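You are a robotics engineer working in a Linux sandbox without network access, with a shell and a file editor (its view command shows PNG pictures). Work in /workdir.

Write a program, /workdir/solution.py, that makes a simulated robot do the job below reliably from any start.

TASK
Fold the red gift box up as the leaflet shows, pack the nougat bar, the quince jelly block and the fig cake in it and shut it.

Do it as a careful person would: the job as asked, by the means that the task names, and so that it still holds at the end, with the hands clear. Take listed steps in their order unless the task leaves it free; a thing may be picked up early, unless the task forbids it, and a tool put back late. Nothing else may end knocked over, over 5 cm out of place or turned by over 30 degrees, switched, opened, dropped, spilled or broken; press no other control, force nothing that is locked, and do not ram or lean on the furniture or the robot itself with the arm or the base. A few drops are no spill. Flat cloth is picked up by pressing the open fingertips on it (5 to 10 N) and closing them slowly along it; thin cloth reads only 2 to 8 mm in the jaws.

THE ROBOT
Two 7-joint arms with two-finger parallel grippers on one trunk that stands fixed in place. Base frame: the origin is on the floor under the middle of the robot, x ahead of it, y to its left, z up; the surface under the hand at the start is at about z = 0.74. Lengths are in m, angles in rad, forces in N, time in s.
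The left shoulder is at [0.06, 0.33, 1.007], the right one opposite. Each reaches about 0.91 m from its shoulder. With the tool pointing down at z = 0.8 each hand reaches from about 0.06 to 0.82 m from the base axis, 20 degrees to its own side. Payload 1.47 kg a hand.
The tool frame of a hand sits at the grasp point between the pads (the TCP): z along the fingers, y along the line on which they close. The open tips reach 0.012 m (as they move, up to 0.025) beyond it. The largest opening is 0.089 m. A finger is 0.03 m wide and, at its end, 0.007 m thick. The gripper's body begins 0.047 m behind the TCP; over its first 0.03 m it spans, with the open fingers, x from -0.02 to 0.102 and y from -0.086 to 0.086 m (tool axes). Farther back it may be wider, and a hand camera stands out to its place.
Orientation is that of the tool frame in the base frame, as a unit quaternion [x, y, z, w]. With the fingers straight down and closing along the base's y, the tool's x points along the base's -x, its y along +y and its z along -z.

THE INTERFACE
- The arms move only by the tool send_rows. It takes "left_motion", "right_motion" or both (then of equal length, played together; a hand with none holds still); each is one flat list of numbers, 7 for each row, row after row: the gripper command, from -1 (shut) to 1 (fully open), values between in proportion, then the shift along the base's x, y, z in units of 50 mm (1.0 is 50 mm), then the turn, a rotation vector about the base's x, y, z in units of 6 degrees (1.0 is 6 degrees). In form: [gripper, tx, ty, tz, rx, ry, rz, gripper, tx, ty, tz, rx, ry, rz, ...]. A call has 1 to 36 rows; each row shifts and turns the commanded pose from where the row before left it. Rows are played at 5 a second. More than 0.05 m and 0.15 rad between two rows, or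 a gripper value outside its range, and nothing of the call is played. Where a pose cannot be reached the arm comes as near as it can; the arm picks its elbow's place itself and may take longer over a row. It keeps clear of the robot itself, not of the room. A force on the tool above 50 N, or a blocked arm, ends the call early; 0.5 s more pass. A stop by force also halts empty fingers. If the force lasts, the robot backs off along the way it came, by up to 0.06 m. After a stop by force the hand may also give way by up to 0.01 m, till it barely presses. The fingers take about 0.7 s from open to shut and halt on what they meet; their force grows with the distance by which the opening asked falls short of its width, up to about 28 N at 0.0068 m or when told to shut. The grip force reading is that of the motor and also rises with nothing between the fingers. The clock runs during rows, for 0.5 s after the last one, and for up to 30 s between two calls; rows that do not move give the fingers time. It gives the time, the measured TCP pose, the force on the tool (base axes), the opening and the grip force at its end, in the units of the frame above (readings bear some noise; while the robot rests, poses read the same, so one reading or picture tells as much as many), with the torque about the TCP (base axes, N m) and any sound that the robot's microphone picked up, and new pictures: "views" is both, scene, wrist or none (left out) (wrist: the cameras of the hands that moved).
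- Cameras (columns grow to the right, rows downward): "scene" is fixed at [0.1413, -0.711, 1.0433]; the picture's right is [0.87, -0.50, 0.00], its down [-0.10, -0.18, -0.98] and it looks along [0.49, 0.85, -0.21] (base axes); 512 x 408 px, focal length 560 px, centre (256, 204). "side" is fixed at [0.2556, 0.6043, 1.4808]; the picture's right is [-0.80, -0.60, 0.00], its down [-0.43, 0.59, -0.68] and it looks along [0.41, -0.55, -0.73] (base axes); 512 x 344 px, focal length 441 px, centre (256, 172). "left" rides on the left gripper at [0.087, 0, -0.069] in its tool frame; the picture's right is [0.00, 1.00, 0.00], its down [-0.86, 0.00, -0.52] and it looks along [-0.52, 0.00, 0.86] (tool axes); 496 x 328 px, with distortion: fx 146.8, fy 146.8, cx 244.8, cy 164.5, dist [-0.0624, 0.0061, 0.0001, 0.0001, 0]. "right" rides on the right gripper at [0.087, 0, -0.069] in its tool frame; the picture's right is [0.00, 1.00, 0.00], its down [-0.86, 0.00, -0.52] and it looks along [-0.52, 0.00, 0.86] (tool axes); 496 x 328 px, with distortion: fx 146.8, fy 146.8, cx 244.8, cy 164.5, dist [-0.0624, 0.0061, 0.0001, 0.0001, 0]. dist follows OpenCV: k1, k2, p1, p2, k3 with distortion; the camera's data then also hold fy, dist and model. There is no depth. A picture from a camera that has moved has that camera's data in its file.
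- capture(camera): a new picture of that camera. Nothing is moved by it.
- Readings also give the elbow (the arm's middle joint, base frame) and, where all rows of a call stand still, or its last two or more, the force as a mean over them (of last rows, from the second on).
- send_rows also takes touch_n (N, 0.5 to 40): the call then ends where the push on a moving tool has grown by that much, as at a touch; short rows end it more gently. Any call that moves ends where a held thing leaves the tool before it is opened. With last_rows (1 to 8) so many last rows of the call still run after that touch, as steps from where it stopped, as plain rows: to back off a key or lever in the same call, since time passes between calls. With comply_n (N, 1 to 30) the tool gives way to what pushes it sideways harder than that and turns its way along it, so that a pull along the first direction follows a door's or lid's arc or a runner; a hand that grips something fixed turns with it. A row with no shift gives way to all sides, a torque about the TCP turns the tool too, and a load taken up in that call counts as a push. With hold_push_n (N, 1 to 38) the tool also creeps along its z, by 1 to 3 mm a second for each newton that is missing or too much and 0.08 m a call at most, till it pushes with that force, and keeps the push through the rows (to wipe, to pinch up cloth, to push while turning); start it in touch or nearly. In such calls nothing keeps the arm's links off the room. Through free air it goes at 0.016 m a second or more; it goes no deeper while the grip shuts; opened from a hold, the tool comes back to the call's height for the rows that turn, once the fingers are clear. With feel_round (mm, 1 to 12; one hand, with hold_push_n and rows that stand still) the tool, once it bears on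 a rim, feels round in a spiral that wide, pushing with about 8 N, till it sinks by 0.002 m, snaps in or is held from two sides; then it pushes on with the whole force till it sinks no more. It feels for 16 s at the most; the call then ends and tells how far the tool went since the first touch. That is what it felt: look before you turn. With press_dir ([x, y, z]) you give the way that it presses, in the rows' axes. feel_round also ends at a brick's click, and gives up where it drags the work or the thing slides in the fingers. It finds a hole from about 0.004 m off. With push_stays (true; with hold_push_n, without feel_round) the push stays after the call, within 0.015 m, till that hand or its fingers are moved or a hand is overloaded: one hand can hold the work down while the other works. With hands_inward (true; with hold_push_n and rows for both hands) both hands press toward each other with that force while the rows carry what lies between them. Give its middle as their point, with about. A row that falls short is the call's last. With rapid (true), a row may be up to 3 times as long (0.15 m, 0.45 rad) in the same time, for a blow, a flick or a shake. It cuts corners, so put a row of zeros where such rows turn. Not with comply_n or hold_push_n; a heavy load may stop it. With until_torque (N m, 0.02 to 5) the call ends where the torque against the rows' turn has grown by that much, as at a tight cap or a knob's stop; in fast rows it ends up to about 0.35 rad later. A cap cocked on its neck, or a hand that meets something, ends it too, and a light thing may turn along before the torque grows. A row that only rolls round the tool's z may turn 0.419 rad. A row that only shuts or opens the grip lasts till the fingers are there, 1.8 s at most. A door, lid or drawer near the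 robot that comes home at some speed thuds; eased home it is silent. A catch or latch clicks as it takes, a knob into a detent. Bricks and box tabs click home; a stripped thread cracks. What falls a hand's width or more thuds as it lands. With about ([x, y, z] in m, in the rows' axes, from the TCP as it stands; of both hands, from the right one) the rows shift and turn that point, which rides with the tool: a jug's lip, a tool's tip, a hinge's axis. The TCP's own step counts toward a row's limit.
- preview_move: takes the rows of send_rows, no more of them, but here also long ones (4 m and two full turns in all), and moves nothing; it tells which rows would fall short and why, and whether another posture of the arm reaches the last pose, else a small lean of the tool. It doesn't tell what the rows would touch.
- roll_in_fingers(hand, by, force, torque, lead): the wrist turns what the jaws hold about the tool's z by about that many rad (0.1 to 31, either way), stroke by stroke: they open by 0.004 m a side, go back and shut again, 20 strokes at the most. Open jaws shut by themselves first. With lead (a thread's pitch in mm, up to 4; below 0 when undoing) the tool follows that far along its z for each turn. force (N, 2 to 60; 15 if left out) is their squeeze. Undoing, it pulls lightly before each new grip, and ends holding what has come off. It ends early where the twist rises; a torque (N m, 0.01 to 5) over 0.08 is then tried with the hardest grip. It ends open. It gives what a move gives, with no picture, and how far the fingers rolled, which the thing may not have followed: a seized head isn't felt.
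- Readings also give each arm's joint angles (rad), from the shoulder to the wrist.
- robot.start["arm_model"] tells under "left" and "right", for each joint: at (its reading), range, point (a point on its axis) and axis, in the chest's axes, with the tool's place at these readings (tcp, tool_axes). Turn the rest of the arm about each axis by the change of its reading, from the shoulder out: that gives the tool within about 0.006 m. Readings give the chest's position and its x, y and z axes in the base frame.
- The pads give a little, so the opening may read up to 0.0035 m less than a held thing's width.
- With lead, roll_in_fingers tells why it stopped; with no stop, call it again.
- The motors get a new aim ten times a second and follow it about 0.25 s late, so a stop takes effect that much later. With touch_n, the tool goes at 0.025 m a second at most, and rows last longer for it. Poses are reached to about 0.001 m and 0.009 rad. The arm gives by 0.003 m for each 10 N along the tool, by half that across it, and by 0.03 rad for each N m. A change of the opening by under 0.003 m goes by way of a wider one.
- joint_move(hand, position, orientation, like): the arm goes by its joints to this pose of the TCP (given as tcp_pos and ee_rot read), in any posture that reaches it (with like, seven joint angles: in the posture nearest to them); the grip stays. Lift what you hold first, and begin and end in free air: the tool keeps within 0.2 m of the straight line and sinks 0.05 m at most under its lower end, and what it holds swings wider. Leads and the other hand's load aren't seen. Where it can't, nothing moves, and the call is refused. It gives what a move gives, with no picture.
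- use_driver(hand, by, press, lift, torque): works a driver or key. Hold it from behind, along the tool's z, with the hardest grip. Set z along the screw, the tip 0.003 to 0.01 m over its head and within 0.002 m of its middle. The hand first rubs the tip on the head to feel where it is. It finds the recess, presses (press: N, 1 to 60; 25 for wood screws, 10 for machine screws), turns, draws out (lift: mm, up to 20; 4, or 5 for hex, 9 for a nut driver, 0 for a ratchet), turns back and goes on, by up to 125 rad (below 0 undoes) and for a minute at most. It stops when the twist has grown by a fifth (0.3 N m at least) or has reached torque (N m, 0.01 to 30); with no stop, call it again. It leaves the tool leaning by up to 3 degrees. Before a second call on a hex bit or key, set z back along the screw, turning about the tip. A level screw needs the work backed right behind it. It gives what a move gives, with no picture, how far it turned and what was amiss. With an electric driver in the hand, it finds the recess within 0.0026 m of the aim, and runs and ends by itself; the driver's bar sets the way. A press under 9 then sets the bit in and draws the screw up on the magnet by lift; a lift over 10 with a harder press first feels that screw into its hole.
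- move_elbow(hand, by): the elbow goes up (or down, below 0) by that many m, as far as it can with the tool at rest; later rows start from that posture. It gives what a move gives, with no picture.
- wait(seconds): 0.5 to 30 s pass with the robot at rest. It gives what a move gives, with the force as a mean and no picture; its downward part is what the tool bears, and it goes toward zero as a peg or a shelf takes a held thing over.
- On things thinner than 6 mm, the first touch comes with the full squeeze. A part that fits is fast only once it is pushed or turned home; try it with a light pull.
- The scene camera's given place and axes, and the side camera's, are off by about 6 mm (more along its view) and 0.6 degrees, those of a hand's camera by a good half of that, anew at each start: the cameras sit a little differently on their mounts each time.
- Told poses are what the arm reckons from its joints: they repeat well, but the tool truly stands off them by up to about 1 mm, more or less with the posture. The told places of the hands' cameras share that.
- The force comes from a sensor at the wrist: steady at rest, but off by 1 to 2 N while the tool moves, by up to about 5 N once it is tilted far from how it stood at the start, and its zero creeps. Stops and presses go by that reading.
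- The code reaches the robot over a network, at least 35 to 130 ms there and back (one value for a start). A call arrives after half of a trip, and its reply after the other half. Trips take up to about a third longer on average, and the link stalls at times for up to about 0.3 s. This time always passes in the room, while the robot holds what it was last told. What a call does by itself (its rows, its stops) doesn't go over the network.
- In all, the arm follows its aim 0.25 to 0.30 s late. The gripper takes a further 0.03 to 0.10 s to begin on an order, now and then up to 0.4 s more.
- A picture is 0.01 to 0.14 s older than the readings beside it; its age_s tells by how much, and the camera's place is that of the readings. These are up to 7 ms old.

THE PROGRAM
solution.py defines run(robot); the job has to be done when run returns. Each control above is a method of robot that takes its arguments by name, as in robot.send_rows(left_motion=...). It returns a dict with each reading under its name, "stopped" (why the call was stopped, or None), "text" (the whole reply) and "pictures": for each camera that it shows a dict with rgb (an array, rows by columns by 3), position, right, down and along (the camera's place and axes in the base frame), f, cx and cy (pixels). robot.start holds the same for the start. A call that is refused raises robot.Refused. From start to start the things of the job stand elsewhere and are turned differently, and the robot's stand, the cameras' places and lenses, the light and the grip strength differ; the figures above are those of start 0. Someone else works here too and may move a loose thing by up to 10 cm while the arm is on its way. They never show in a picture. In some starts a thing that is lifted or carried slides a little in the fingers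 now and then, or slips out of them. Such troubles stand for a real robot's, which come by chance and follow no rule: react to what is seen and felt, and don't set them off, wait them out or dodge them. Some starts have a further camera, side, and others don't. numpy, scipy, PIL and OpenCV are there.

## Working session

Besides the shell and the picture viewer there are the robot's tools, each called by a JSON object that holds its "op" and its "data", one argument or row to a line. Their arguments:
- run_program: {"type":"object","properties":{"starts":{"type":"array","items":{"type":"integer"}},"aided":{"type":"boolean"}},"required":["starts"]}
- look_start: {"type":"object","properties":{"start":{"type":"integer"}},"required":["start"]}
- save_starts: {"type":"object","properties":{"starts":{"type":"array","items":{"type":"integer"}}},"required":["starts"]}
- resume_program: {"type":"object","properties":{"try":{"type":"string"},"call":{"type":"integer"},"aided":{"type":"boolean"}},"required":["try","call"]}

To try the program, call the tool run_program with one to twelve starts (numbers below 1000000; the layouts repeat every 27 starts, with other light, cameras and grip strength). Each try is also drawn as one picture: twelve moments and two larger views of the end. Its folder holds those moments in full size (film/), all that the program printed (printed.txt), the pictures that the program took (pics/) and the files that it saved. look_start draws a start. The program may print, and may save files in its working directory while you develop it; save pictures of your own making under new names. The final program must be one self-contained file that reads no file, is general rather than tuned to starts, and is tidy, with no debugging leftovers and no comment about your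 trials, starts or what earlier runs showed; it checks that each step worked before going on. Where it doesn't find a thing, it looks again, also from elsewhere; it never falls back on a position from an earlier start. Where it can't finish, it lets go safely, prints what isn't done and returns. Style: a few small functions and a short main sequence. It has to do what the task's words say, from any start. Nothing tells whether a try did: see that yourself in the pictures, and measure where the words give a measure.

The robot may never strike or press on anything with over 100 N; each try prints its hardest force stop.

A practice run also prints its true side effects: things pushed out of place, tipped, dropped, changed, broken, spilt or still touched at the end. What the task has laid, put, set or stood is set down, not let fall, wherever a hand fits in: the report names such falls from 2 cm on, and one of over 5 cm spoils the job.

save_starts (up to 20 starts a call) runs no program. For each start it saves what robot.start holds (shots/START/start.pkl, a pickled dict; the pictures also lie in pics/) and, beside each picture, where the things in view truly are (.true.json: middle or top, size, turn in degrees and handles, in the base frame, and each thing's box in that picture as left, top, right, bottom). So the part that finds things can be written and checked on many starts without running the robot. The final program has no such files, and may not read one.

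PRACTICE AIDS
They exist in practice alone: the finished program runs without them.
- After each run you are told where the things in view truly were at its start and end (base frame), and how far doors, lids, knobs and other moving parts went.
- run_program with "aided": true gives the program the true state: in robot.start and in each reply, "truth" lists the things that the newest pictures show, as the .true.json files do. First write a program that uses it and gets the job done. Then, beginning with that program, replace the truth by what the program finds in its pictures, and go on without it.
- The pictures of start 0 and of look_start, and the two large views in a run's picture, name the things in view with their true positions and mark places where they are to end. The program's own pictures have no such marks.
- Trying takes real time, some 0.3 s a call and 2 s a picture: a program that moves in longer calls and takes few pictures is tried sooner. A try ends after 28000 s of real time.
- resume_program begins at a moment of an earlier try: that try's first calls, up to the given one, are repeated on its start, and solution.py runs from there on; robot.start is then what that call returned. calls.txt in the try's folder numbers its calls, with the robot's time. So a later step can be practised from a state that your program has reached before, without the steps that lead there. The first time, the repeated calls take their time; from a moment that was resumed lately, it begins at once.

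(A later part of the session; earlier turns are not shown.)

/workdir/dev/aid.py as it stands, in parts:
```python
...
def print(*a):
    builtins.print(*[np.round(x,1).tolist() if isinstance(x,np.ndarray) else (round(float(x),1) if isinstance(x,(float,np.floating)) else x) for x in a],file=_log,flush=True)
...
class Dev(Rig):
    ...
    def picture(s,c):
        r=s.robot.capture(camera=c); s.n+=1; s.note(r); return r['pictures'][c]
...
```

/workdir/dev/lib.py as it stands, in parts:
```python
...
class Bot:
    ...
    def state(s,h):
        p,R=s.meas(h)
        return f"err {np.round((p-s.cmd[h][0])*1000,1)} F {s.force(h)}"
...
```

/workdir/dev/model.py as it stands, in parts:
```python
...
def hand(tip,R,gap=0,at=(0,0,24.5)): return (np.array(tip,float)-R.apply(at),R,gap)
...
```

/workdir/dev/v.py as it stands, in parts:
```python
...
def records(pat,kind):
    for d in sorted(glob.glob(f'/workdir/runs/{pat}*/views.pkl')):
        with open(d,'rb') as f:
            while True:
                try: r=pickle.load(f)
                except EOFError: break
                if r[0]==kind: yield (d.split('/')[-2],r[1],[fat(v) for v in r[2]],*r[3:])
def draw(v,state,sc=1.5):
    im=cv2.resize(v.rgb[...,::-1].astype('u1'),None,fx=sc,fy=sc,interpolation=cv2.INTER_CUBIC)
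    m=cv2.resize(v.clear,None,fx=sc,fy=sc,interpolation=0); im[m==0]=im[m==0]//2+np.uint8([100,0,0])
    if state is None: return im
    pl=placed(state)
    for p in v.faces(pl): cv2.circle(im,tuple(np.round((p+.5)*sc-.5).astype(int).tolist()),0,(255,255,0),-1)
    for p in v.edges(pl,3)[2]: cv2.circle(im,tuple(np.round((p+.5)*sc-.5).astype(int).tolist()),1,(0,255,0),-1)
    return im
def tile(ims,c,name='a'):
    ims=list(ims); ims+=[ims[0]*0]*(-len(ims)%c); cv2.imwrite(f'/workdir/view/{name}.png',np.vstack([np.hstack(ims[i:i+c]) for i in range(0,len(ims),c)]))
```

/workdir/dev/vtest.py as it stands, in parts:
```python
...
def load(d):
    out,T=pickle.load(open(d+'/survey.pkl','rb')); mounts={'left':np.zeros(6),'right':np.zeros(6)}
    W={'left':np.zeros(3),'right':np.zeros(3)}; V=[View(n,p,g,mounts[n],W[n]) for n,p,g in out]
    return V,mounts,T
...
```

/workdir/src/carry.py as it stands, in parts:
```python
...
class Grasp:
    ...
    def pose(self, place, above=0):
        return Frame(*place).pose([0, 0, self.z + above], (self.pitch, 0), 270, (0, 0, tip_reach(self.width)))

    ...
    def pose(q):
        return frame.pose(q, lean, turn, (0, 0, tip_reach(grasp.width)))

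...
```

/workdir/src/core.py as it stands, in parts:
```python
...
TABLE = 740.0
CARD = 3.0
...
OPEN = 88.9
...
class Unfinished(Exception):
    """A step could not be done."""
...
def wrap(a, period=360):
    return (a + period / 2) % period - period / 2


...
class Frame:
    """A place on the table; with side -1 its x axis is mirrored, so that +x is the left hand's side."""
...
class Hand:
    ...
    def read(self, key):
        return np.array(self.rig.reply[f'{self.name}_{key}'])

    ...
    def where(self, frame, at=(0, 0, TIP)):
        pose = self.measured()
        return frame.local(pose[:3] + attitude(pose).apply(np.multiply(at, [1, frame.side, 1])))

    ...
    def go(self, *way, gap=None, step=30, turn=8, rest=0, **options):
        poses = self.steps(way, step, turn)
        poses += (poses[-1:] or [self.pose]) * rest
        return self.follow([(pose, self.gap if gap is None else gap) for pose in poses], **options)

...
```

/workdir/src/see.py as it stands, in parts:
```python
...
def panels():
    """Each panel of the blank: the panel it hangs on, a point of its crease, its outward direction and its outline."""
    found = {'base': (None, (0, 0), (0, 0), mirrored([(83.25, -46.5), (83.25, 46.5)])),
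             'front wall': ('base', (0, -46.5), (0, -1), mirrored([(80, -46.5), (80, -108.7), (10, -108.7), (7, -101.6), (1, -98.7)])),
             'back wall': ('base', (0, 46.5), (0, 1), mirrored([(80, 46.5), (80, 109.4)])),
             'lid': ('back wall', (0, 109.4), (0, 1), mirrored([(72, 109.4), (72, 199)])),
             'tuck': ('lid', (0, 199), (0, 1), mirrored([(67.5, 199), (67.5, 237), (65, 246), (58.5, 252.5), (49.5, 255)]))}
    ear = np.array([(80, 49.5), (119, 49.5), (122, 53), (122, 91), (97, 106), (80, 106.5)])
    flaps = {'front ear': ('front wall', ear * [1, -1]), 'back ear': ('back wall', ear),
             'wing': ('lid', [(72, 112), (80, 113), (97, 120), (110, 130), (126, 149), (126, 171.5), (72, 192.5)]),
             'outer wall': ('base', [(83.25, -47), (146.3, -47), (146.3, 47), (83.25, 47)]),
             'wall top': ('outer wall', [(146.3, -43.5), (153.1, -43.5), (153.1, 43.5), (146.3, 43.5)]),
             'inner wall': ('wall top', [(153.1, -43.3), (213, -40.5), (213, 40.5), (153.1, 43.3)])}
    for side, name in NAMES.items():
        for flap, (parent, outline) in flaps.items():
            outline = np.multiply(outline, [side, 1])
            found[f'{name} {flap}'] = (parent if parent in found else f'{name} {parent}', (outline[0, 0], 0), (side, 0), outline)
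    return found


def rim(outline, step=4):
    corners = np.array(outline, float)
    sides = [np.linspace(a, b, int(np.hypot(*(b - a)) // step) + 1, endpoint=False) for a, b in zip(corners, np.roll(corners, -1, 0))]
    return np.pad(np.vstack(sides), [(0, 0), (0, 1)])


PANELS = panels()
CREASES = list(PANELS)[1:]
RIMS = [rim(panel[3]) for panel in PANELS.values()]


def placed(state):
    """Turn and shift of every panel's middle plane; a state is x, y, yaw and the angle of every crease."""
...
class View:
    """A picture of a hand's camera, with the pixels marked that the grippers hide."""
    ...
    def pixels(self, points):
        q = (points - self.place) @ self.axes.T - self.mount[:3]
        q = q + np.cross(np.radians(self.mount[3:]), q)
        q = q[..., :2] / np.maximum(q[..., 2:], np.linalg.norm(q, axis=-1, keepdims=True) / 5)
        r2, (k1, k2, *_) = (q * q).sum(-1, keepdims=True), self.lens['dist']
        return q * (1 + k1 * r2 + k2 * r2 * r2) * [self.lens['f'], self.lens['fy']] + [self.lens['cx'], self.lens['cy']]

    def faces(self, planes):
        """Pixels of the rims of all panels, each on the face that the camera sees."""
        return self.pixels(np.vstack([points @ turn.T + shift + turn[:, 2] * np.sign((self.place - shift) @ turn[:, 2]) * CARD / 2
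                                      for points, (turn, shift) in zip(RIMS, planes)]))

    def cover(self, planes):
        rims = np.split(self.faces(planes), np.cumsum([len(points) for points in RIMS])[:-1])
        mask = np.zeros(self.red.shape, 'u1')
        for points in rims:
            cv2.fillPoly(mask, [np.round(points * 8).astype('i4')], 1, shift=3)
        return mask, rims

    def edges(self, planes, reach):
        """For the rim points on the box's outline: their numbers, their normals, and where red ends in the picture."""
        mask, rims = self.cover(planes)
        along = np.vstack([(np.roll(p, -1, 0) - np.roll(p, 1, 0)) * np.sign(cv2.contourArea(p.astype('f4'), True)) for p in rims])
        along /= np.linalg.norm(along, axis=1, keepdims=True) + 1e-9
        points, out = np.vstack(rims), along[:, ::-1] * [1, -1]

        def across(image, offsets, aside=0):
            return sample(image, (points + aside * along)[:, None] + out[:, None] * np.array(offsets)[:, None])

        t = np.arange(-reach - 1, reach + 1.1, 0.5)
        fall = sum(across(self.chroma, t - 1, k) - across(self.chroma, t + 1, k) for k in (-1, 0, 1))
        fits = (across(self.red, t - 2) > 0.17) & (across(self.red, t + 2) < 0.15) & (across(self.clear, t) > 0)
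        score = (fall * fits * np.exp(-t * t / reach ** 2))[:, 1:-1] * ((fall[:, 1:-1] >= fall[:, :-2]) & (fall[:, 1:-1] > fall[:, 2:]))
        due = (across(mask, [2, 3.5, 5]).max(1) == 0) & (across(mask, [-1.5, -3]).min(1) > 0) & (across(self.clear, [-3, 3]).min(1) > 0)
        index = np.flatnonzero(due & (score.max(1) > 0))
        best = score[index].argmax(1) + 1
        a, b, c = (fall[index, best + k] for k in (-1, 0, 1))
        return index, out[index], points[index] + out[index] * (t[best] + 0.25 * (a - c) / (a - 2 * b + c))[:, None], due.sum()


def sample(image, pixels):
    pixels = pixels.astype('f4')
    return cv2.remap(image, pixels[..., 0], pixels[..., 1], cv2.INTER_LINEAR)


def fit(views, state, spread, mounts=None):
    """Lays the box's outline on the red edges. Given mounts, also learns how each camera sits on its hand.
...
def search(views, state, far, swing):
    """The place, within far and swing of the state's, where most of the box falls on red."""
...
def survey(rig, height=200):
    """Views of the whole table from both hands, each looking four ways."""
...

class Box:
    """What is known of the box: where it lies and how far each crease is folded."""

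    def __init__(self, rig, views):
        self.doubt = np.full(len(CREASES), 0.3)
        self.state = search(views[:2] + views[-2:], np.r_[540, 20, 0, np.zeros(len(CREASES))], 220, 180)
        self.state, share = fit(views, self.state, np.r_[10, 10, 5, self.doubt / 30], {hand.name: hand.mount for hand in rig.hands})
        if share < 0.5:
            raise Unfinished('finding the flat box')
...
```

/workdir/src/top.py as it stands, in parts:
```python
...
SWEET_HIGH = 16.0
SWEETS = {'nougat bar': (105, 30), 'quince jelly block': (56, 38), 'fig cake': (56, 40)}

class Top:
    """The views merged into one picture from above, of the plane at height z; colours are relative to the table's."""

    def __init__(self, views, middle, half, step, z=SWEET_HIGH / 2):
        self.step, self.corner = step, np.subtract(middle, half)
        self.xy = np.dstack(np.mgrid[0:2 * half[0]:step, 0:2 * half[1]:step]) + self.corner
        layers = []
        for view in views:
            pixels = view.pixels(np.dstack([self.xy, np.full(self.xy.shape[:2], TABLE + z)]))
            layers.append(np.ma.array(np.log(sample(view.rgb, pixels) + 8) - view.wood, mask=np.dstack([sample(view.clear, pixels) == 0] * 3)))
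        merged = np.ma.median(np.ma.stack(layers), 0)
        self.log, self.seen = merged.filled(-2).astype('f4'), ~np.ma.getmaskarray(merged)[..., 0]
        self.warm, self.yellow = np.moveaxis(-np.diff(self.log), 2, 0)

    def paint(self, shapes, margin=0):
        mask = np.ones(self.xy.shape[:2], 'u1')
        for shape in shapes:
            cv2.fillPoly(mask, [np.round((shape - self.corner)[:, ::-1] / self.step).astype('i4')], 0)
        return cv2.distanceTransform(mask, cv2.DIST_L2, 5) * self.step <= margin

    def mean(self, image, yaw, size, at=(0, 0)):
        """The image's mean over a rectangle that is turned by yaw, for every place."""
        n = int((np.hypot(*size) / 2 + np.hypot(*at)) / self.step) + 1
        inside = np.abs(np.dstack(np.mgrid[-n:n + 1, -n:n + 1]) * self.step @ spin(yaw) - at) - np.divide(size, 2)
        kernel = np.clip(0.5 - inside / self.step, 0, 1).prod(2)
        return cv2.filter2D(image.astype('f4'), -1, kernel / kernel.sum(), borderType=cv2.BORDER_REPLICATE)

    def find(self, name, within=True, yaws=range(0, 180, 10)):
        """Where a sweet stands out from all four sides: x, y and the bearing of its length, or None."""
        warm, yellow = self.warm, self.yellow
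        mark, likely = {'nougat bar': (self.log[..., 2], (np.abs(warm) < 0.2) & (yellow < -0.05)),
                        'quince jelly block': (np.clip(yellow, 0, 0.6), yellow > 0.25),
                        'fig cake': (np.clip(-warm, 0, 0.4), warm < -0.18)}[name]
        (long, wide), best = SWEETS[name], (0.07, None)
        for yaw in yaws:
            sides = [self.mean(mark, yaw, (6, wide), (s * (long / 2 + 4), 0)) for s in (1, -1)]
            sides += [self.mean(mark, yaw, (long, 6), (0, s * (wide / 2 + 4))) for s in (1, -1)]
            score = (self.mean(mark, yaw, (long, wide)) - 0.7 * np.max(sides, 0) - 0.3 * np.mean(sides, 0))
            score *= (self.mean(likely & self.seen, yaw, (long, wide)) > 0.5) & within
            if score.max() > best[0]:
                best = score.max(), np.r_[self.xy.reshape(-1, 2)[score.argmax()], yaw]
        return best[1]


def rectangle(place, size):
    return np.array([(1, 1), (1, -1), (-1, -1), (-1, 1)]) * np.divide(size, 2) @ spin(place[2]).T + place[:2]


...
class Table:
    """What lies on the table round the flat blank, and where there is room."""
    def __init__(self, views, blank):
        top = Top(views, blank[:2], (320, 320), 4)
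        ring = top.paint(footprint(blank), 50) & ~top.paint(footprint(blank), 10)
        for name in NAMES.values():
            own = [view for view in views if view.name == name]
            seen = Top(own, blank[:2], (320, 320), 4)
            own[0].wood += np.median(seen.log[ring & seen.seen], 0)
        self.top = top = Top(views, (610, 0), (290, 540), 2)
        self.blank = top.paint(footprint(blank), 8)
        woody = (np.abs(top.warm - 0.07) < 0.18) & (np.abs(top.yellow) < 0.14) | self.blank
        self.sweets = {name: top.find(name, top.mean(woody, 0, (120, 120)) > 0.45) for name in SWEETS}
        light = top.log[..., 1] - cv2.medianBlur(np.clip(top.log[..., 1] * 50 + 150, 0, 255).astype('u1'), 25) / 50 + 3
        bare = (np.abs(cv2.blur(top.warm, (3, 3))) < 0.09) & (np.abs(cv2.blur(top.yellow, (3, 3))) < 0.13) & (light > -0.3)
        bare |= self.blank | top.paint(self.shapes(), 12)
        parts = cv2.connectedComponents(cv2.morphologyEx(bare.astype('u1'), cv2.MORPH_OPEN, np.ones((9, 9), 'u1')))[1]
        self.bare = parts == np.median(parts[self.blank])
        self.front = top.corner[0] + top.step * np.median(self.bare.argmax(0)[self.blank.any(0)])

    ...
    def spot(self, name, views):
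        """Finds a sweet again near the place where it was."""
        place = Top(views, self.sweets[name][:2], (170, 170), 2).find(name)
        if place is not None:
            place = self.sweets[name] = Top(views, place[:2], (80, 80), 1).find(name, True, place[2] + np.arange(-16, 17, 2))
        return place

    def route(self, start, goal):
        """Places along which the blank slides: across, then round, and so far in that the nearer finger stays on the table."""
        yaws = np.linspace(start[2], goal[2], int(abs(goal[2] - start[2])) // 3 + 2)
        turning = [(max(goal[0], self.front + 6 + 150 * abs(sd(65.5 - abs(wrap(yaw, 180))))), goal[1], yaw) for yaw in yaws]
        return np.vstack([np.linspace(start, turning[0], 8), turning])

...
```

View /workdir/view/a.png

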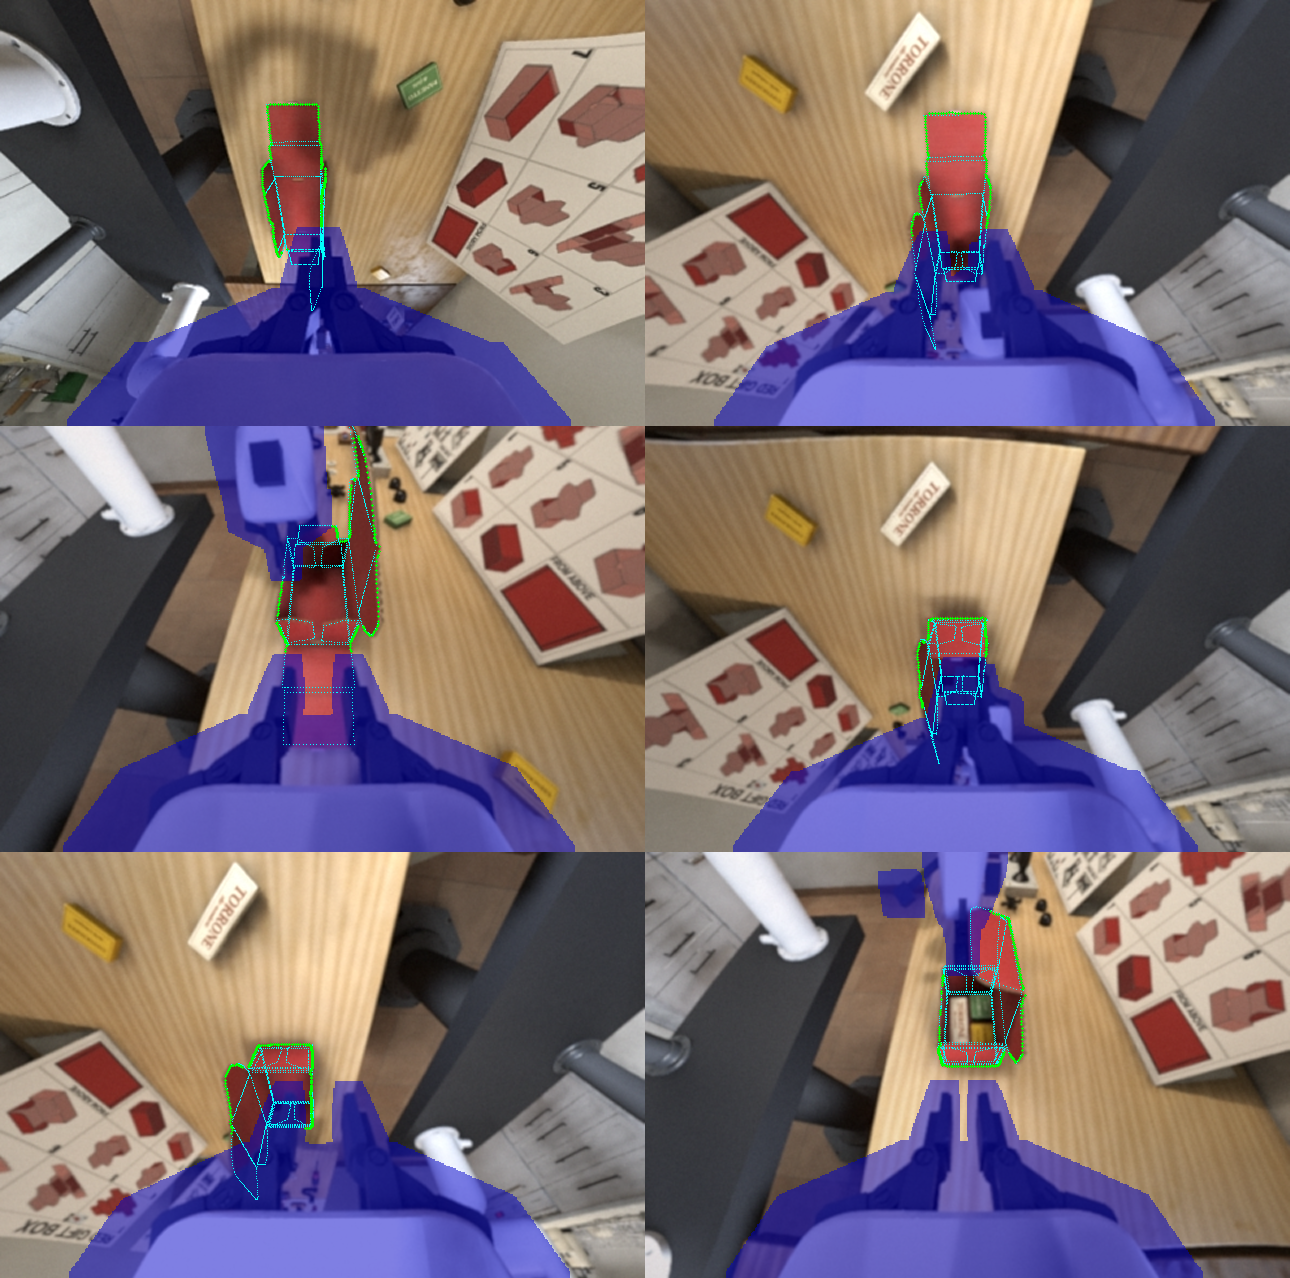

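```bash
cd /workdir/dev; cat > ttest.py <<'E'
from v import *
import see
def outward(p):
    a=(np.roll(p,-1,0)-np.roll(p,1,0))*np.sign(cv2.contourArea(p[:,:2].astype('f4'),True)); a/=np.linalg.norm(a,axis=1,keepdims=True); return a[:,[1,0,2]]*[1,-1,0]
OUTS=[outward(p) for p in RIMS]
def facesB(self,planes):
    o=[]
    for p,n,(turn,shift) in zip(RIMS,OUTS,planes):
        eye=(self.place-shift)@turn; s=np.sign(eye[2])*np.where(((eye-p)*n).sum(1)>0,K,1)
        o.append((p+np.outer(s,[0,0,CARD/2]))@turn.T+shift)
    return self.pixels(np.vstack(o))
View.faces=facesB
for K in 1,0,-1:
    S=list(records('050','survey'))[0]; V=S[2]; m={v.name:v.mount for v in V}
    for k in m: m[k][:]=0
    s,q=fit(V,np.r_[S[3]['red gift box'],np.zeros(16)],np.r_[10,10,5,np.full(16,.01)],m); print(K,(s[:3]-S[3]['red gift box']).round(1),round(q,2),m['left'].round(1),m['right'].round(1))
    E=[];Q=[]
    for _,n,vs,prior,doubt,t in records('050','box'):
        for v in vs: v.mount=m[v.name]
        s,q=fit(vs,prior,np.r_[6,6,4,doubt]); E.append((s-t)[:3]*[1,1 if vs[0].name=='left' else -1,1]); Q.append(q)
    E=np.array(E); print(E.mean(0).round(2),E.std(0).round(2),np.mean(Q).round(3)); print(E[:,1].round(1).tolist())
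E
time python -W ignore ttest.py
```

```text
1 [ 0.8 -0.1  0.2] 0.96 [-0.6  0.7 -3.3 -0.4  0.1 -0.3] [-0.5 -2.7 -6.6  0.2 -0.2 -0. ]
[ 0.3   0.17 -0.17] [0.76 1.3  0.55] 0.855
[0.2, 0.2, 0.2, 0.2, 0.3, 0.9, 0.1, 1.1, -0.9, -0.0, 1.2, 1.2, 1.7, 0.1, 1.9, 2.0, -1.6, -3.4, -1.0, -0.0, 0.9, -1.4, -2.5, -1.2, -0.9, -0.2, 1.0, -1.6, 1.6, 2.0, 2.3, 1.1, 0.8, -0.2, -0.3]
0 [0.8 0.  0.2] 0.96 [-0.6  0.6 -2.8 -0.4  0.1 -0.3] [-0.4 -3.  -6.2  0.2 -0.2 -0. ]
[ 0.53  0.19 -0.21] [0.77 1.1  0.48] 0.881
[0.2, 0.2, 0.1, 0.1, 0.1, 0.9, -0.1, 0.8, -0.4, 0.7, 0.9, 0.8, 1.5, -0.3, 2.1, 1.7, -1.5, 3.1, -0.3, -0.2, 0.6, -1.0, -2.1, -2.1, -1.2, 0.1, 0.6, -0.6, 0.8, 0.8, 1.7, 0.6, 0.1, -0.8, -0.9]
-1 [0.8 0.1 0.2] 0.95 [-0.6  0.6 -2.4 -0.4  0.1 -0.3] [-0.4 -3.2 -5.8  0.2 -0.2 -0. ]
[ 0.48 -0.29 -0.14] [0.66 1.01 0.46] 0.867
[0.2, 0.1, 0.1, 0.0, -0.2, 1.0, -0.4, 0.4, -0.3, 0.3, 0.6, 0.6, 1.3, -0.9, 0.6, 1.4, -1.6, -2.8, -0.4, -0.3, 0.3, -1.4, -2.2, -2.5, -1.2, 0.2, 0.7, -0.6, -0.4, 0.3, 0.9, -0.6, -1.1, -1.6, -0.8]
real	0m31.556s
user	0m31.454s
sys	0m0.297s
```

```bash
cd /workdir; python - <<'E'
s=open('src/see.py').read()
s=s.replace('''RIMS = [rim(panel[3]) for panel in PANELS.values()]
''','''RIMS = [rim(panel[3]) for panel in PANELS.values()]
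OUTWARD = [normals(points[:, :2]) for points in RIMS]
''').replace('''PANELS = panels()
''','''def normals(points):
    """The outward directions along a closed outline."""
    along = (np.roll(points, -1, 0) - np.roll(points, 1, 0)) * np.sign(cv2.contourArea(points.astype('f4'), True))
    return along[:, ::-1] * [1, -1] / (np.linalg.norm(along, axis=1, keepdims=True) + 1e-9)


PANELS = panels()
''')
a=s.index('        """Pixels of the rims of all panels'); b=s.index('    def cover')
s=s[:a]+'''        """Pixels of the rims of all panels, each on the face of the card that bounds it in the picture."""
        found = []
        for points, out, (turn, shift) in zip(RIMS, OUTWARD, planes):
            eye = (self.place - shift) @ turn
            face = np.sign(eye[2]) * np.where(((eye - points)[:, :2] * out).sum(1) > 0, -0.5, 1)
            found.append((points + np.outer(face, [0, 0, CARD / 2])) @ turn.T + shift)
        return self.pixels(np.vstack(found))

'''+s[b:]
a=s.index('        along = np.vstack([(np.roll(p'); b=s.index('        def across')
s=s[:a]+'''        points, out = np.vstack(rims), np.vstack([normals(points) for points in rims])
        along = out[:, ::-1] * [-1, 1]

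'''+s[b:]
open('src/see.py','w').write(s)
s=open('src/top.py').read()
a=s.index('    def find(self'); b=s.index('def rectangle')
s=s[:a].rstrip()+'''


def outline_contrast(views, name, places):
    """For each place, how sharply the colour changes across the four sides of a sweet that would lie there."""
    corners = rectangle(np.zeros(3), SWEETS[name])
    points = np.vstack([np.linspace(a, b, 10)[1:-1] for a, b in zip(corners, np.roll(corners, -1, 0))]) @ [1, 1j]
    turn = np.exp(1j * np.radians(places[:, 2:]))
    points, out = places[:, :2] @ [[1], [1j]] + turn * points, turn * np.repeat([1, -1j, -1, 1j], 8)
    total, count = 0, 0
    for view in views:
        eye = view.place[:2] @ [1, 1j] - points
        z = TABLE + SWEET_HIGH * ((eye / out).real < 0)
        step = out * max(1.5, np.linalg.norm(view.place - [*places[0, :2], TABLE]) / 130)
        inner, outer = (view.pixels(np.dstack([p.real, p.imag, z])) for p in (points - step, points + step))
        change = np.log(sample(view.rgb, inner) + 15) - np.log(sample(view.rgb, outer) + 15)
        change = np.hypot(np.linalg.norm(np.diff(change), axis=2), change.mean(2) / 2)
        clear = sample(view.clear, outer)
        total, count = total + (np.tanh(change * 2) * clear).reshape(-1, 4, 8).sum(2), count + clear.reshape(-1, 4, 8).sum(2)
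    sides = (total + 0.3) / (count + 1.5)
    return (sides.mean(1) + sides.min(1)) / 2


def sharpen(views, name, place):
    for far, swing in (8, 40), (3, 10), (1, 3):
        places = place + np.mgrid[-4:5, -4:5, -4:5].reshape(3, -1).T * [far, far, swing] / 4
        scores = outline_contrast(views, name, places)
        place = places[scores.argmax()]
    return scores.max(), place


def find_sweet(top, name):
    """Picks out patches of the sweet's colour and size; returns x, y and the bearing of the best outlined one, or None."""
    size, found = np.array(SWEETS[name]), [(0.12, None)]
    like = top.seen & {'nougat bar': (np.abs(top.warm + 0.03) < 0.25) & (top.yellow < -0.08) & (top.log[..., 2] > -0.3),
                       'quince jelly block': (top.yellow > 0.25) & (top.warm < 0.4), 'fig cake': top.warm < -0.18}[name]
    yaws = np.arange(0, 180, 15)
    patches = np.array([1.6 * top.mean(like, yaw, size) - 1.2 * top.mean(like, yaw, size + 20) for yaw in yaws])
    for _ in range(5):
        k, i, j = np.unravel_index(patches.argmax(), patches.shape)
        contrast, place = sharpen(top.views, name, np.r_[top.xy[i, j], yaws[k]])
        found.append((contrast * patches[k, i, j], place))
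        patches[:, np.linalg.norm(top.xy - top.xy[i, j], axis=2) < 45] = 0
    top.found = sorted(found, key=lambda pair: -pair[0])
    return max(found, key=lambda pair: pair[0])[1]


'''+s[b:]
s=s.replace("self.step, self.corner = step, np.subtract(middle, half)","self.views, self.step, self.corner = views, step, np.subtract(middle, half)")
s=s.replace('''        woody = (np.abs(top.warm - 0.07) < 0.18) & (np.abs(top.yellow) < 0.14) | self.blank
        self.sweets = {name: top.find(name, top.mean(woody, 0, (120, 120)) > 0.45) for name in SWEETS}
''','''        self.sweets = {name: find_sweet(top, name) for name in SWEETS}
''')
a=s.index('        place = Top(views, self.sweets[name]'); b=s.index('    def route')
s=s[:a]+'''        place = find_sweet(Top(views, self.sweets[name][:2], (170, 170), 2), name)
        if place is not None:
            self.sweets[name] = place
        return place

'''+s[b:]
open('src/top.py','w').write(s)
E
cd dev; cat > stest.py <<'E'
from v import *
import types
def old(d):
    out,T=pickle.load(open(d+'/survey.pkl','rb')); H={}
    for n in('left','right'): H[n]=types.SimpleNamespace(name=n,mount=np.zeros(6),wood=np.zeros(3))
    H['left'].other,H['right'].other=H['right'],H['left']; V=[]
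    for n,p,g in out:
        for k,h in H.items(): h.measured=lambda k=k:g[k][0]; h.read=lambda _,k=k:g[k][1]/1000; h.rig=types.SimpleNamespace(robot=types.SimpleNamespace(capture=lambda camera:{'pictures':{n:p}}))
        V.append(View(H[n]))
    T={n:np.r_[np.array(t['centre'][:2])*1000,t['yaw']] for n,t in T.items() if n in SWEETS or n=='red gift box'}; b=T['red gift box']
    fit(V,np.r_[b,np.zeros(16)],np.r_[10,10,5,np.full(16,.01)],{k:h.mount for k,h in H.items()}); Table(V,b); return d.split('/')[-1],0,V,T
def show(top,n,t):
    p=find_sweet(top,n); f=top.found; good=[x for x in f if x[1] is not None and np.hypot(*(x[1]-t)[:2])<25]; bad=[x[0] for x in f if x[1] is not None and np.hypot(*(x[1]-t)[:2])>40]
    return (f"{n[:3]} "+(f"{np.hypot(*(good[0][1]-t)[:2]):.1f}/{wrap(good[0][1][2]-t[2],180):.0f} s{good[0][0]:.2f}" if good else 'MISS')+f" x{max(bad,default=0):.2f}"+(' WRONG' if p is None or np.hypot(*(p-t)[:2])>8 else ''))
if __name__=='__main__':
  for pat in sys.argv[1:]:
    S=[old(d) for d in sorted(glob.glob('/workdir/runs/046*'))] if pat=='046' else records(pat,'survey')
    for d,_,V,T in S:
        top=Top(V,(610,0),(290,540),2); print(d,*[show(top,n,T[n]) for n in SWEETS if n in T],sep=' | ')
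    last=None;o=[]
    for d,k,V,n,prior,t in records(pat,'sweet'):
        if t is not None: o.append(f'{k} '+show(Top(V,t[:2],(170,170),2),n,t))
    for k in range(0,len(o),4): print('  ',*o[k:k+4],sep=' | ')
E
time python -W ignore stest.py 046 047 050
```

```text
046_start1 | nou 1.6/-1 s0.34 x0.15 | qui 1.0/0 s0.50 x0.02 | fig 1.0/-2 s0.38 x0.09
046_start10 | nou 0.4/-0 s0.28 x0.17 | qui 0.9/0 s0.52 x0.02 | fig 2.3/0 s0.39 x0.01
046_start2 | nou 0.6/1 s0.33 x0.24 | qui 2.2/0 s0.50 x0.02 | fig 2.5/-2 s0.41 x0.01
046_start4 | nou 1.6/-0 s0.36 x0.17 | qui 2.5/-0 s0.48 x0.03 | fig 2.5/1 s0.40 x0.02
046_start8 | nou 0.5/1 s0.33 x0.17 | qui 1.6/-2 s0.52 x0.03 | fig 1.9/-1 s0.40 x0.00
046_start9 | nou MISS x0.17 WRONG | qui 1.0/0 s0.50 x0.02 | fig 1.8/-2 s0.38 x0.08
047_start10 | nou 0.8/-0 s0.30 x0.15 | qui 0.8/-0 s0.52 x0.01 | fig 1.6/0 s0.39 x0.01
047_start9 | nou 0.9/-1 s0.26 x0.13 | qui 0.8/-0 s0.50 x0.02 | fig 1.3/-2 s0.39 x0.08
   | 19 nou 0.0/-0 s0.36 x0.09 | 21 nou 0.5/-0 s0.28 x0.09 | 19 nou 2.5/-1 s0.22 x0.14 | 22 nou 3.5/-2 s0.20 x0.12
050_start9 | nou 1.1/-1 s0.26 x0.12 | qui 0.8/1 s0.48 x0.02 | fig 1.3/-3 s0.38 x0.07
   | 18 nou 2.1/-1 s0.23 x0.12 | 21 nou 3.6/-2 s0.20 x0.12 | 288 nou 1.5/0 s0.19 x0.12 | 290 nou 1.5/0 s0.19 x0.14
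   | 309 qui 2.0/0 s0.34 x0.00 | 312 qui 2.2/0 s0.24 x0.05 | 326 qui 1.1/-2 s0.31 x0.00 | 328 qui 0.8/0 s0.35 x0.00
   | 347 fig 1.5/-0 s0.31 x0.01 | 350 fig 2.0/-2 s0.25 x0.01
real	1m16.574s
user	1m16.996s
sys	0m2.101s
```

```bash
cd /workdir/dev; cat > s2.py <<'E'
from stest import *
import top as tp
n='nougat bar'; ims=[]
def parts(top,t):
    find_sweet(top,n); c=lambda p:sharpen(top.views,n,p)[0]
    o=[f"{'T' if np.hypot(*(p-t)[:2])<25 else 'f'}{c(p):.2f}*{s/c(p):.2f}" for s,p in top.found if p is not None]
    m=top.paint([rectangle(t,(95,22))]); print('true c %.2f'%c(t),np.round([np.percentile(x[m],[15,50,85]) for x in (top.warm,top.yellow,top.log[...,2])],2).tolist(),*o[:4])
S=[old(d) for d in sorted(glob.glob('/workdir/runs/046*'))]; pickle.dump(S,open('/tmp/S046.pkl','wb'))
for d,_,V,T in S:
    top=Top(V,(610,0),(290,540),2); parts(top,T[n])
    if d[-1] in '92': ims.append(cv2.resize(np.clip(np.exp(top.log)*[180,145,100],0,255).astype('u1')[::-1,::-1,::-1],(640,344)))
for pat in '047','050':
  for d,k,V,nn,prior,t in records(pat,'sweet'):
    if nn==n:
        top=Top(V,t[:2],(170,170),2); parts(top,t)
        if k in(21,290) and pat=='050':
            im=draw(V[0],None,1); P=sharpen(V,n,t)[1]
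            for z in 0,16: cv2.polylines(im,[np.round(V[0].pixels(np.c_[rectangle(P,SWEETS[n]),np.full(4,740+z)])*16).astype('i4')],1,(0,255,0),1,cv2.LINE_AA,4)
            ims.append(cv2.resize(im[100:238,120:376],(640,344),interpolation=cv2.INTER_CUBIC))
tile(ims,2)
E
python -W ignore s2.py
```

```text
true c 0.40 [[-0.17, -0.12, -0.07], [-0.15, -0.13, -0.09], [0.41, 0.58, 0.72]] T0.40*0.86 f0.23*0.65 f0.22*0.64 f0.23*0.59
true c 0.34 [[-0.11, -0.07, -0.03], [-0.18, -0.16, -0.14], [0.29, 0.41, 0.53]] T0.34*0.82 f0.24*0.68 f0.22*0.68 f0.20*0.64
true c 0.42 [[-0.14, -0.12, -0.08], [-0.29, -0.25, -0.22], [0.81, 0.91, 0.99]] T0.42*0.79 f0.33*0.72 f0.28*0.68 f0.27*0.69
true c 0.41 [[-0.12, -0.08, -0.04], [-0.15, -0.13, -0.11], [0.26, 0.4, 0.53]] T0.41*0.88 f0.25*0.65 f0.23*0.69 f0.25*0.57
true c 0.40 [[-0.11, -0.08, -0.03], [-0.16, -0.13, -0.1], [0.1, 0.22, 0.39]] T0.40*0.83 f0.27*0.64 f0.24*0.67 f0.21*0.66
true c 0.41 [[-0.16, -0.12, -0.08], [-0.29, -0.26, -0.23], [0.61, 0.7, 0.78]] f0.27*0.64 f0.18*0.69 f0.18*0.66 f0.23*0.51
true c 0.45 [[-0.15, -0.12, -0.08], [-0.28, -0.25, -0.18], [0.21, 0.57, 0.71]] T0.45*0.80 f0.21*0.44 f0.18*0.44 f0.17*0.25
true c 0.36 [[-0.13, -0.1, -0.05], [-0.26, -0.19, -0.14], [-0.01, 0.34, 0.52]] T0.36*0.78 f0.19*0.47 f0.20*0.45 f0.23*0.35
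true c 0.36 [[-0.18, -0.12, -0.06], [-0.32, -0.28, -0.25], [0.6, 0.74, 0.86]] T0.36*0.62 f0.22*0.63 f0.22*0.60 f0.17*0.64
true c 0.30 [[-0.16, -0.11, -0.04], [-0.32, -0.27, -0.23], [0.41, 0.64, 0.81]] T0.30*0.67 f0.19*0.61 f0.16*0.71 f0.18*0.49
true c 0.36 [[-0.16, -0.1, -0.05], [-0.32, -0.28, -0.25], [0.53, 0.69, 0.81]] T0.36*0.64 f0.22*0.63 f0.21*0.61 f0.17*0.63
true c 0.30 [[-0.18, -0.11, -0.05], [-0.32, -0.27, -0.22], [0.45, 0.67, 0.85]] T0.30*0.67 f0.18*0.66 f0.15*0.70 f0.17*0.60
true c 0.28 [[-0.18, -0.11, -0.04], [-0.3, -0.27, -0.24], [0.55, 0.71, 0.83]] T0.28*0.69 f0.21*0.60 f0.13*0.53 f0.08*0.62
true c 0.26 [[-0.15, -0.1, -0.04], [-0.28, -0.24, -0.19], [0.25, 0.54, 0.72]] T0.26*0.74 f0.22*0.62 f0.17*0.52 f0.14*0.58
```

View /workdir/view/a.png

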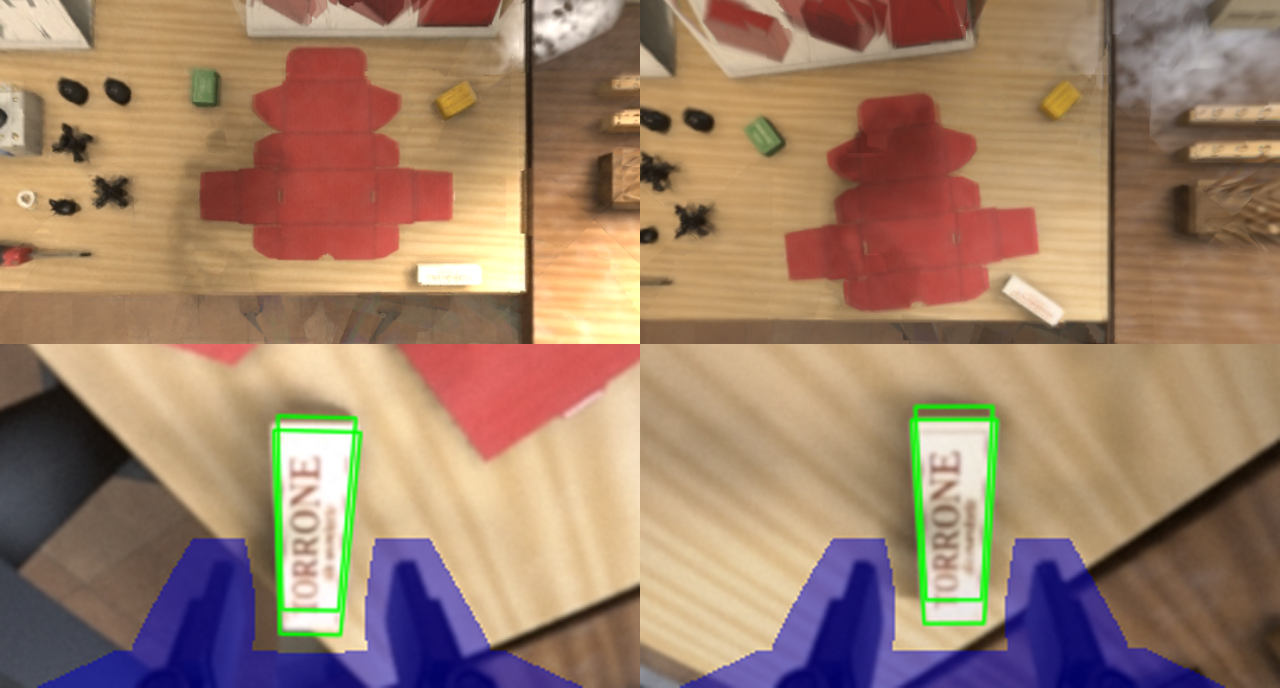

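```bash
cd /workdir; python - <<'E'
s=open('src/top.py').read()
a=s.index('def outline_contrast'); b=s.index('def sharpen')
s=s[:a]+'''def outline_contrast(views, name, places):
    """For each place, how sharply the sweet's colour ends at the four sides of a sweet that would lie there."""
    corners = rectangle(np.zeros(3), SWEETS[name])
    points = np.vstack([np.linspace(a, b, 10)[1:-1] for a, b in zip(corners, np.roll(corners, -1, 0))]) @ [1, 1j]
    turn = np.exp(1j * np.radians(places[:, 2:]))
    points, out = places[:, :2] @ [[1], [1j]] + turn * points, turn * np.repeat([1, -1j, -1, 1j], 8)
    total, count = 0, 0
    for view in views:
        near = ((view.place[:2] @ [1, 1j] - points) / out).real > 0
        z = TABLE + SWEET_HIGH - near * SIDE_SHOWN[name]
        step = out * max(2, np.linalg.norm(view.place - [*places[0, :2], TABLE]) / 90)
        inner, outer = (view.pixels(np.dstack([p.real, p.imag, z])) for p in (points - step, points + step))
        change = (np.log(sample(view.rgb, inner) + 15) - np.log(sample(view.rgb, outer) + 15)) @ COLOUR[name]
        clear = sample(view.clear, outer)
        total, count = total + (np.tanh(change) * clear).reshape(-1, 4, 8).sum(2), count + clear.reshape(-1, 4, 8).sum(2)
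    sides = (total + 0.3) / (count + 1.5)
    return (sides.mean(1) + sides.min(1)) / 2


'''+s[b:]
s=s.replace('''

class Top:''','''COLOUR = {'nougat bar': (0, -1.5, 3), 'quince jelly block': (0, 2, -2), 'fig cake': (-3, 3, 0)}
SIDE_SHOWN = {'nougat bar': 0, 'quince jelly block': SWEET_HIGH, 'fig cake': SWEET_HIGH}


class Top:''',1).replace("for _ in range(5):\n        k, i, j","for _ in range(12):\n        k, i, j").replace('''        contrast, place = sharpen(top.views''','''        if patches[k, i, j] < 0.3:
            break
        contrast, place = sharpen(top.views''').replace("[(0.12, None)]","[(0.2, None)]")
open('src/top.py','w').write(s)
E
cd dev; sed -i "s|\[old(d) for d in sorted(glob.glob('/workdir/runs/046\*'))\] if pat|pickle.load(open('/tmp/S046.pkl','rb')) if pat|" stest.py; time python -W ignore stest.py 046 047 050
```

```text
046_start1 | nou 1.0/0 s0.70 x0.18 | qui 0.7/-1 s0.55 x0.00 | fig 2.6/-0 s0.48 x0.04
046_start10 | nou 2.0/-0 s0.62 x0.20 | qui 0.6/0 s0.56 x0.00 | fig 2.3/1 s0.51 x0.00
046_start2 | nou 2.3/0 s0.54 x0.29 | qui 2.1/0 s0.49 x0.00 | fig 1.5/0 s0.54 x0.00
046_start4 | nou 1.0/-0 s0.70 x0.19 | qui 2.5/0 s0.47 x0.00 | fig 4.1/0 s0.49 x0.00
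046_start8 | nou 1.8/-0 s0.62 x0.22 | qui 1.5/-2 s0.55 x0.00 | fig 1.8/1 s0.57 x0.00
046_start9 | nou 2.4/-1 s0.42 x0.25 | qui 1.0/0 s0.52 x0.00 | fig 1.1/-2 s0.49 x0.04
047_start10 | nou 1.6/-0 s0.62 x0.20 | qui 0.4/-0 s0.56 x0.00 | fig 2.2/1 s0.51 x0.00
047_start9 | nou 2.2/-1 s0.43 x0.24 | qui 0.4/0 s0.53 x0.00 | fig 1.9/-0 s0.49 x0.04
   | 19 nou 0.7/-1 s0.60 x0.12 | 21 nou 0.9/-1 s0.49 x0.12 | 19 nou 0.8/-1 s0.40 x0.17 | 22 nou 1.1/-1 s0.44 x0.15
050_start9 | nou 2.0/-1 s0.42 x0.23 | qui 0.6/1 s0.51 x0.00 | fig 1.7/-2 s0.49 x0.03
   | 18 nou 1.0/-1 s0.42 x0.16 | 21 nou 1.5/-1 s0.44 x0.13 | 288 nou 1.1/0 s0.41 x0.13 | 290 nou 1.8/0 s0.41 x0.16
   | 309 qui 0.8/-5 s0.40 x0.00 | 312 qui 2.0/1 s0.22 x0.00 | 326 qui 0.2/2 s0.37 x0.00 | 328 qui 1.1/-1 s0.41 x0.00
   | 347 fig 1.0/0 s0.45 x0.00 | 350 fig 1.5/-1 s0.34 x0.00
real	0m36.546s
user	0m34.554s
sys	0m1.235s
```

```bash
cd /workdir; python - <<'E'
import re
s=open('src/see.py').read()
a=s.index('class Box:')
s=s[:a]+'''def likeliest(views, state, index):
    """The angle of one crease at which the box covers the most red and the least else; in doubt, the one expected."""
    votes = [view.clear * ((view.red > 0.17) - 0.5) for view in views]

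    def score(angle):
        planes = placed(np.r_[state[:index], angle, state[index + 1:]])
        return sum((view.cover(planes)[0] * vote).sum() for view, vote in zip(views, votes)) + 15 * (angle == state[index])

    return max([state[index], *range(0, 121, 10)], key=score)


class Box:
    """What is known of the box: where it lies and how far each crease is folded."""

    def __init__(self, rig, views):
        self.doubt, self.unchecked = np.full(len(CREASES), 0.3), []
        self.state = search(views[:2] + views[-2:], np.r_[540, 20, 0, np.zeros(len(CREASES))], 220, 180)
        self.state, share = fit(views, self.state, np.r_[10, 10, 5, self.doubt / 30], {hand.name: hand.mount for hand in rig.hands})
        if share < 0.5:
            raise Unfinished('finding the flat box')

    def __getitem__(self, crease):
        return self.state[3 + CREASES.index(crease)]

    def expect(self, crease, angle, doubt=4, check=True):
        """Notes where a step should have left a crease, for the next look to check."""
        k = CREASES.index(crease)
        self.state[3 + k], self.doubt[k] = angle, doubt
        self.unchecked += [3 + k] * check

    @property
    def place(self):
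        return self.state[:3].copy()

    def away(self, place):
        return np.linalg.norm((self.place - place) * [1, 1, 2])

    def of(self, hand):
        return Frame(*self.place, hand.side)

    def raised(self):
        points = np.vstack([points[::3] @ turn.T + shift for points, (turn, shift) in zip(RIMS, placed(self.state))])
        return points[points[:, 2] > TABLE + 25]

    def measure(self, *hands):
        """Brings the state up to date from where the hands are; returns how far the box has moved."""
        views, spread, before = [View(hand) for hand in hands], np.r_[6, 6, 4, self.doubt], self.place
        while self.unchecked:
            index = self.unchecked.pop(0)
            self.state[index] = likeliest(views, self.state, index)
        found = fit(views, self.state, spread)
        if found[1] < 0.6:
            found = max(found, fit(views, search(views, self.state, 126, 36), spread), key=lambda pair: pair[1])
        (self.state, self.share), self.views = found, views
        return self.away(before)

    def look(self, hand, at=(170, -10, 190), lean=10, turn=270):
        for _ in range(3):
            hand.go(self.of(hand).pose(at, (lean, 0), turn), gap=OPEN, rest=2)
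            if self.measure(hand) < 30:
                break
'''
open('src/see.py','w').write(s)
E
cd dev; cat > ctest.py <<'E'
from v import *
R={r[1]:r for r in records('050','box')}
for before,after,c,e in [(48,61,'tuck',15),(61,74,'front wall',18),(74,89,'front wall',81),(89,104,'back wall',86),(113,126,'left front ear',92),(126,138,'left back ear',92),(153,166,'right front ear',92),(166,178,'right back ear',92),(181,194,'right inner wall',18),(206,224,'right outer wall',90),(371,383,'tuck',74),(383,394,'right wing',90),(403,415,'left wing',90),(417,437,'lid',91)]:
    k=3+CREASES.index(c); o=[]
    for n in before,after:
        s=R[n][5].copy(); t=s[k]; s[k]=e; s[:2]+=2; s[k]=a=likeliest(R[n][2],s,k); d=R[n][4].copy(); d[k-3]=6
        f,q=fit(R[n][2],s,np.r_[6,6,4,d]); o.append(f'true {t:.0f} scan {a:.0f} fit {f[k]:.0f} q {q:.2f}')
    print(c,*o,sep=' | ')
E
python -W ignore ctest.py
```

```text
tuck | true -0 scan 0 fit 1 q 0.95 | true 16 scan 40 fit 37 q 0.86
front wall | true 0 scan 0 fit 1 q 0.96 | true 21 scan 30 fit 25 q 0.95
front wall | true 21 scan 30 fit 25 q 0.95 | true 85 scan 90 fit 86 q 0.97
back wall | true 0 scan 0 fit 1 q 0.96 | true 87 scan 90 fit 91 q 0.81
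left front ear | true -5 scan 0 fit -3 q 0.84 | true 96 scan 92 fit 92 q 0.81
left back ear | true 0 scan 0 fit -6 q 0.86 | true 92 scan 92 fit 92 q 0.86
right front ear | true -5 scan 0 fit -3 q 0.84 | true 98 scan 92 fit 92 q 0.81
right back ear | true -9 scan 0 fit -5 q 0.80 | true 92 scan 92 fit 92 q 0.74
right inner wall | true -0 scan 0 fit -3 q 0.89 | true 17 scan 20 fit 18 q 0.88
right outer wall | true 50 scan 50 fit 48 q 0.84 | true 90 scan 90 fit 86 q 0.91
tuck | true 17 scan 0 fit 0 q 0.89 | true 74 scan 90 fit 89 q 0.79
right wing | true -1 scan 10 fit 3 q 0.84 | true 89 scan 90 fit 89 q 0.82
left wing | true 0 scan 90 fit 90 q 0.74 | true 90 scan 90 fit 89 q 0.85
lid | true 5 scan 10 fit 10 q 0.86 | true 84 scan 91 fit 83 q 0.89
```

```bash
cd /workdir; python - <<'E'
s=open('src/see.py').read()
s=s.replace('''        while self.unchecked:
            index = self.unchecked.pop(0)
            self.state[index] = likeliest(views, self.state, index)
        found = fit(views, self.state, spread)
        if found[1] < 0.6:
''','''        found = fit(views, self.state, spread)
        while self.unchecked:
            state, index = found[0].copy(), self.unchecked.pop(0)
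            state[index] = likeliest(views, state, index)
            if state[index] != found[0][index]:
                self.state[index] = state[index]
                found = fit(views, self.state, spread)
        if found[1] < 0.6:
''').replace("15 * (angle == state[index])","30 * (angle == state[index])")
open('src/see.py','w').write(s)
s=open('dev/ctest.py').read()
s=s.replace("s[k]=a=likeliest(R[n][2],s,k); d=R[n][4].copy(); d[k-3]=6","d=R[n][4].copy(); d[k-3]=8; f=fit(R[n][2],s,np.r_[6,6,4,d])[0]; a=likeliest(R[n][2],f,k); s[k]=s[k] if a==f[k] else a")
open('dev/ctest.py','w').write(s)
E
cd dev; python -W ignore ctest.py
```

```text
tuck | true -0 scan 2 fit 2 q 0.96 | true 16 scan 17 fit 17 q 0.96
front wall | true 0 scan 1 fit 1 q 0.96 | true 21 scan 30 fit 25 q 0.96
front wall | true 21 scan 40 fit 26 q 0.94 | true 85 scan 90 fit 86 q 0.97
back wall | true 0 scan 0 fit 1 q 0.97 | true 87 scan 91 fit 91 q 0.81
left front ear | true -5 scan 92 fit 92 q 0.63 | true 96 scan 91 fit 91 q 0.81
left back ear | true 0 scan 0 fit -7 q 0.86 | true 92 scan 91 fit 91 q 0.85
right front ear | true -5 scan 92 fit 92 q 0.62 | true 98 scan 92 fit 92 q 0.81
right back ear | true -9 scan 0 fit -6 q 0.81 | true 92 scan 92 fit 92 q 0.74
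right inner wall | true -0 scan 3 fit 3 q 0.90 | true 17 scan 18 fit 18 q 0.87
right outer wall | true 50 scan 87 fit 87 q 0.73 | true 90 scan 85 fit 85 q 0.90
tuck | true 17 scan 0 fit 0 q 0.89 | true 74 scan 76 fit 76 q 0.82
right wing | true -1 scan 0 fit 2 q 0.84 | true 89 scan 88 fit 88 q 0.82
left wing | true 0 scan 89 fit 89 q 0.75 | true 90 scan 88 fit 88 q 0.86
lid | true 5 scan 10 fit 9 q 0.86 | true 84 scan 82 fit 82 q 0.88
```

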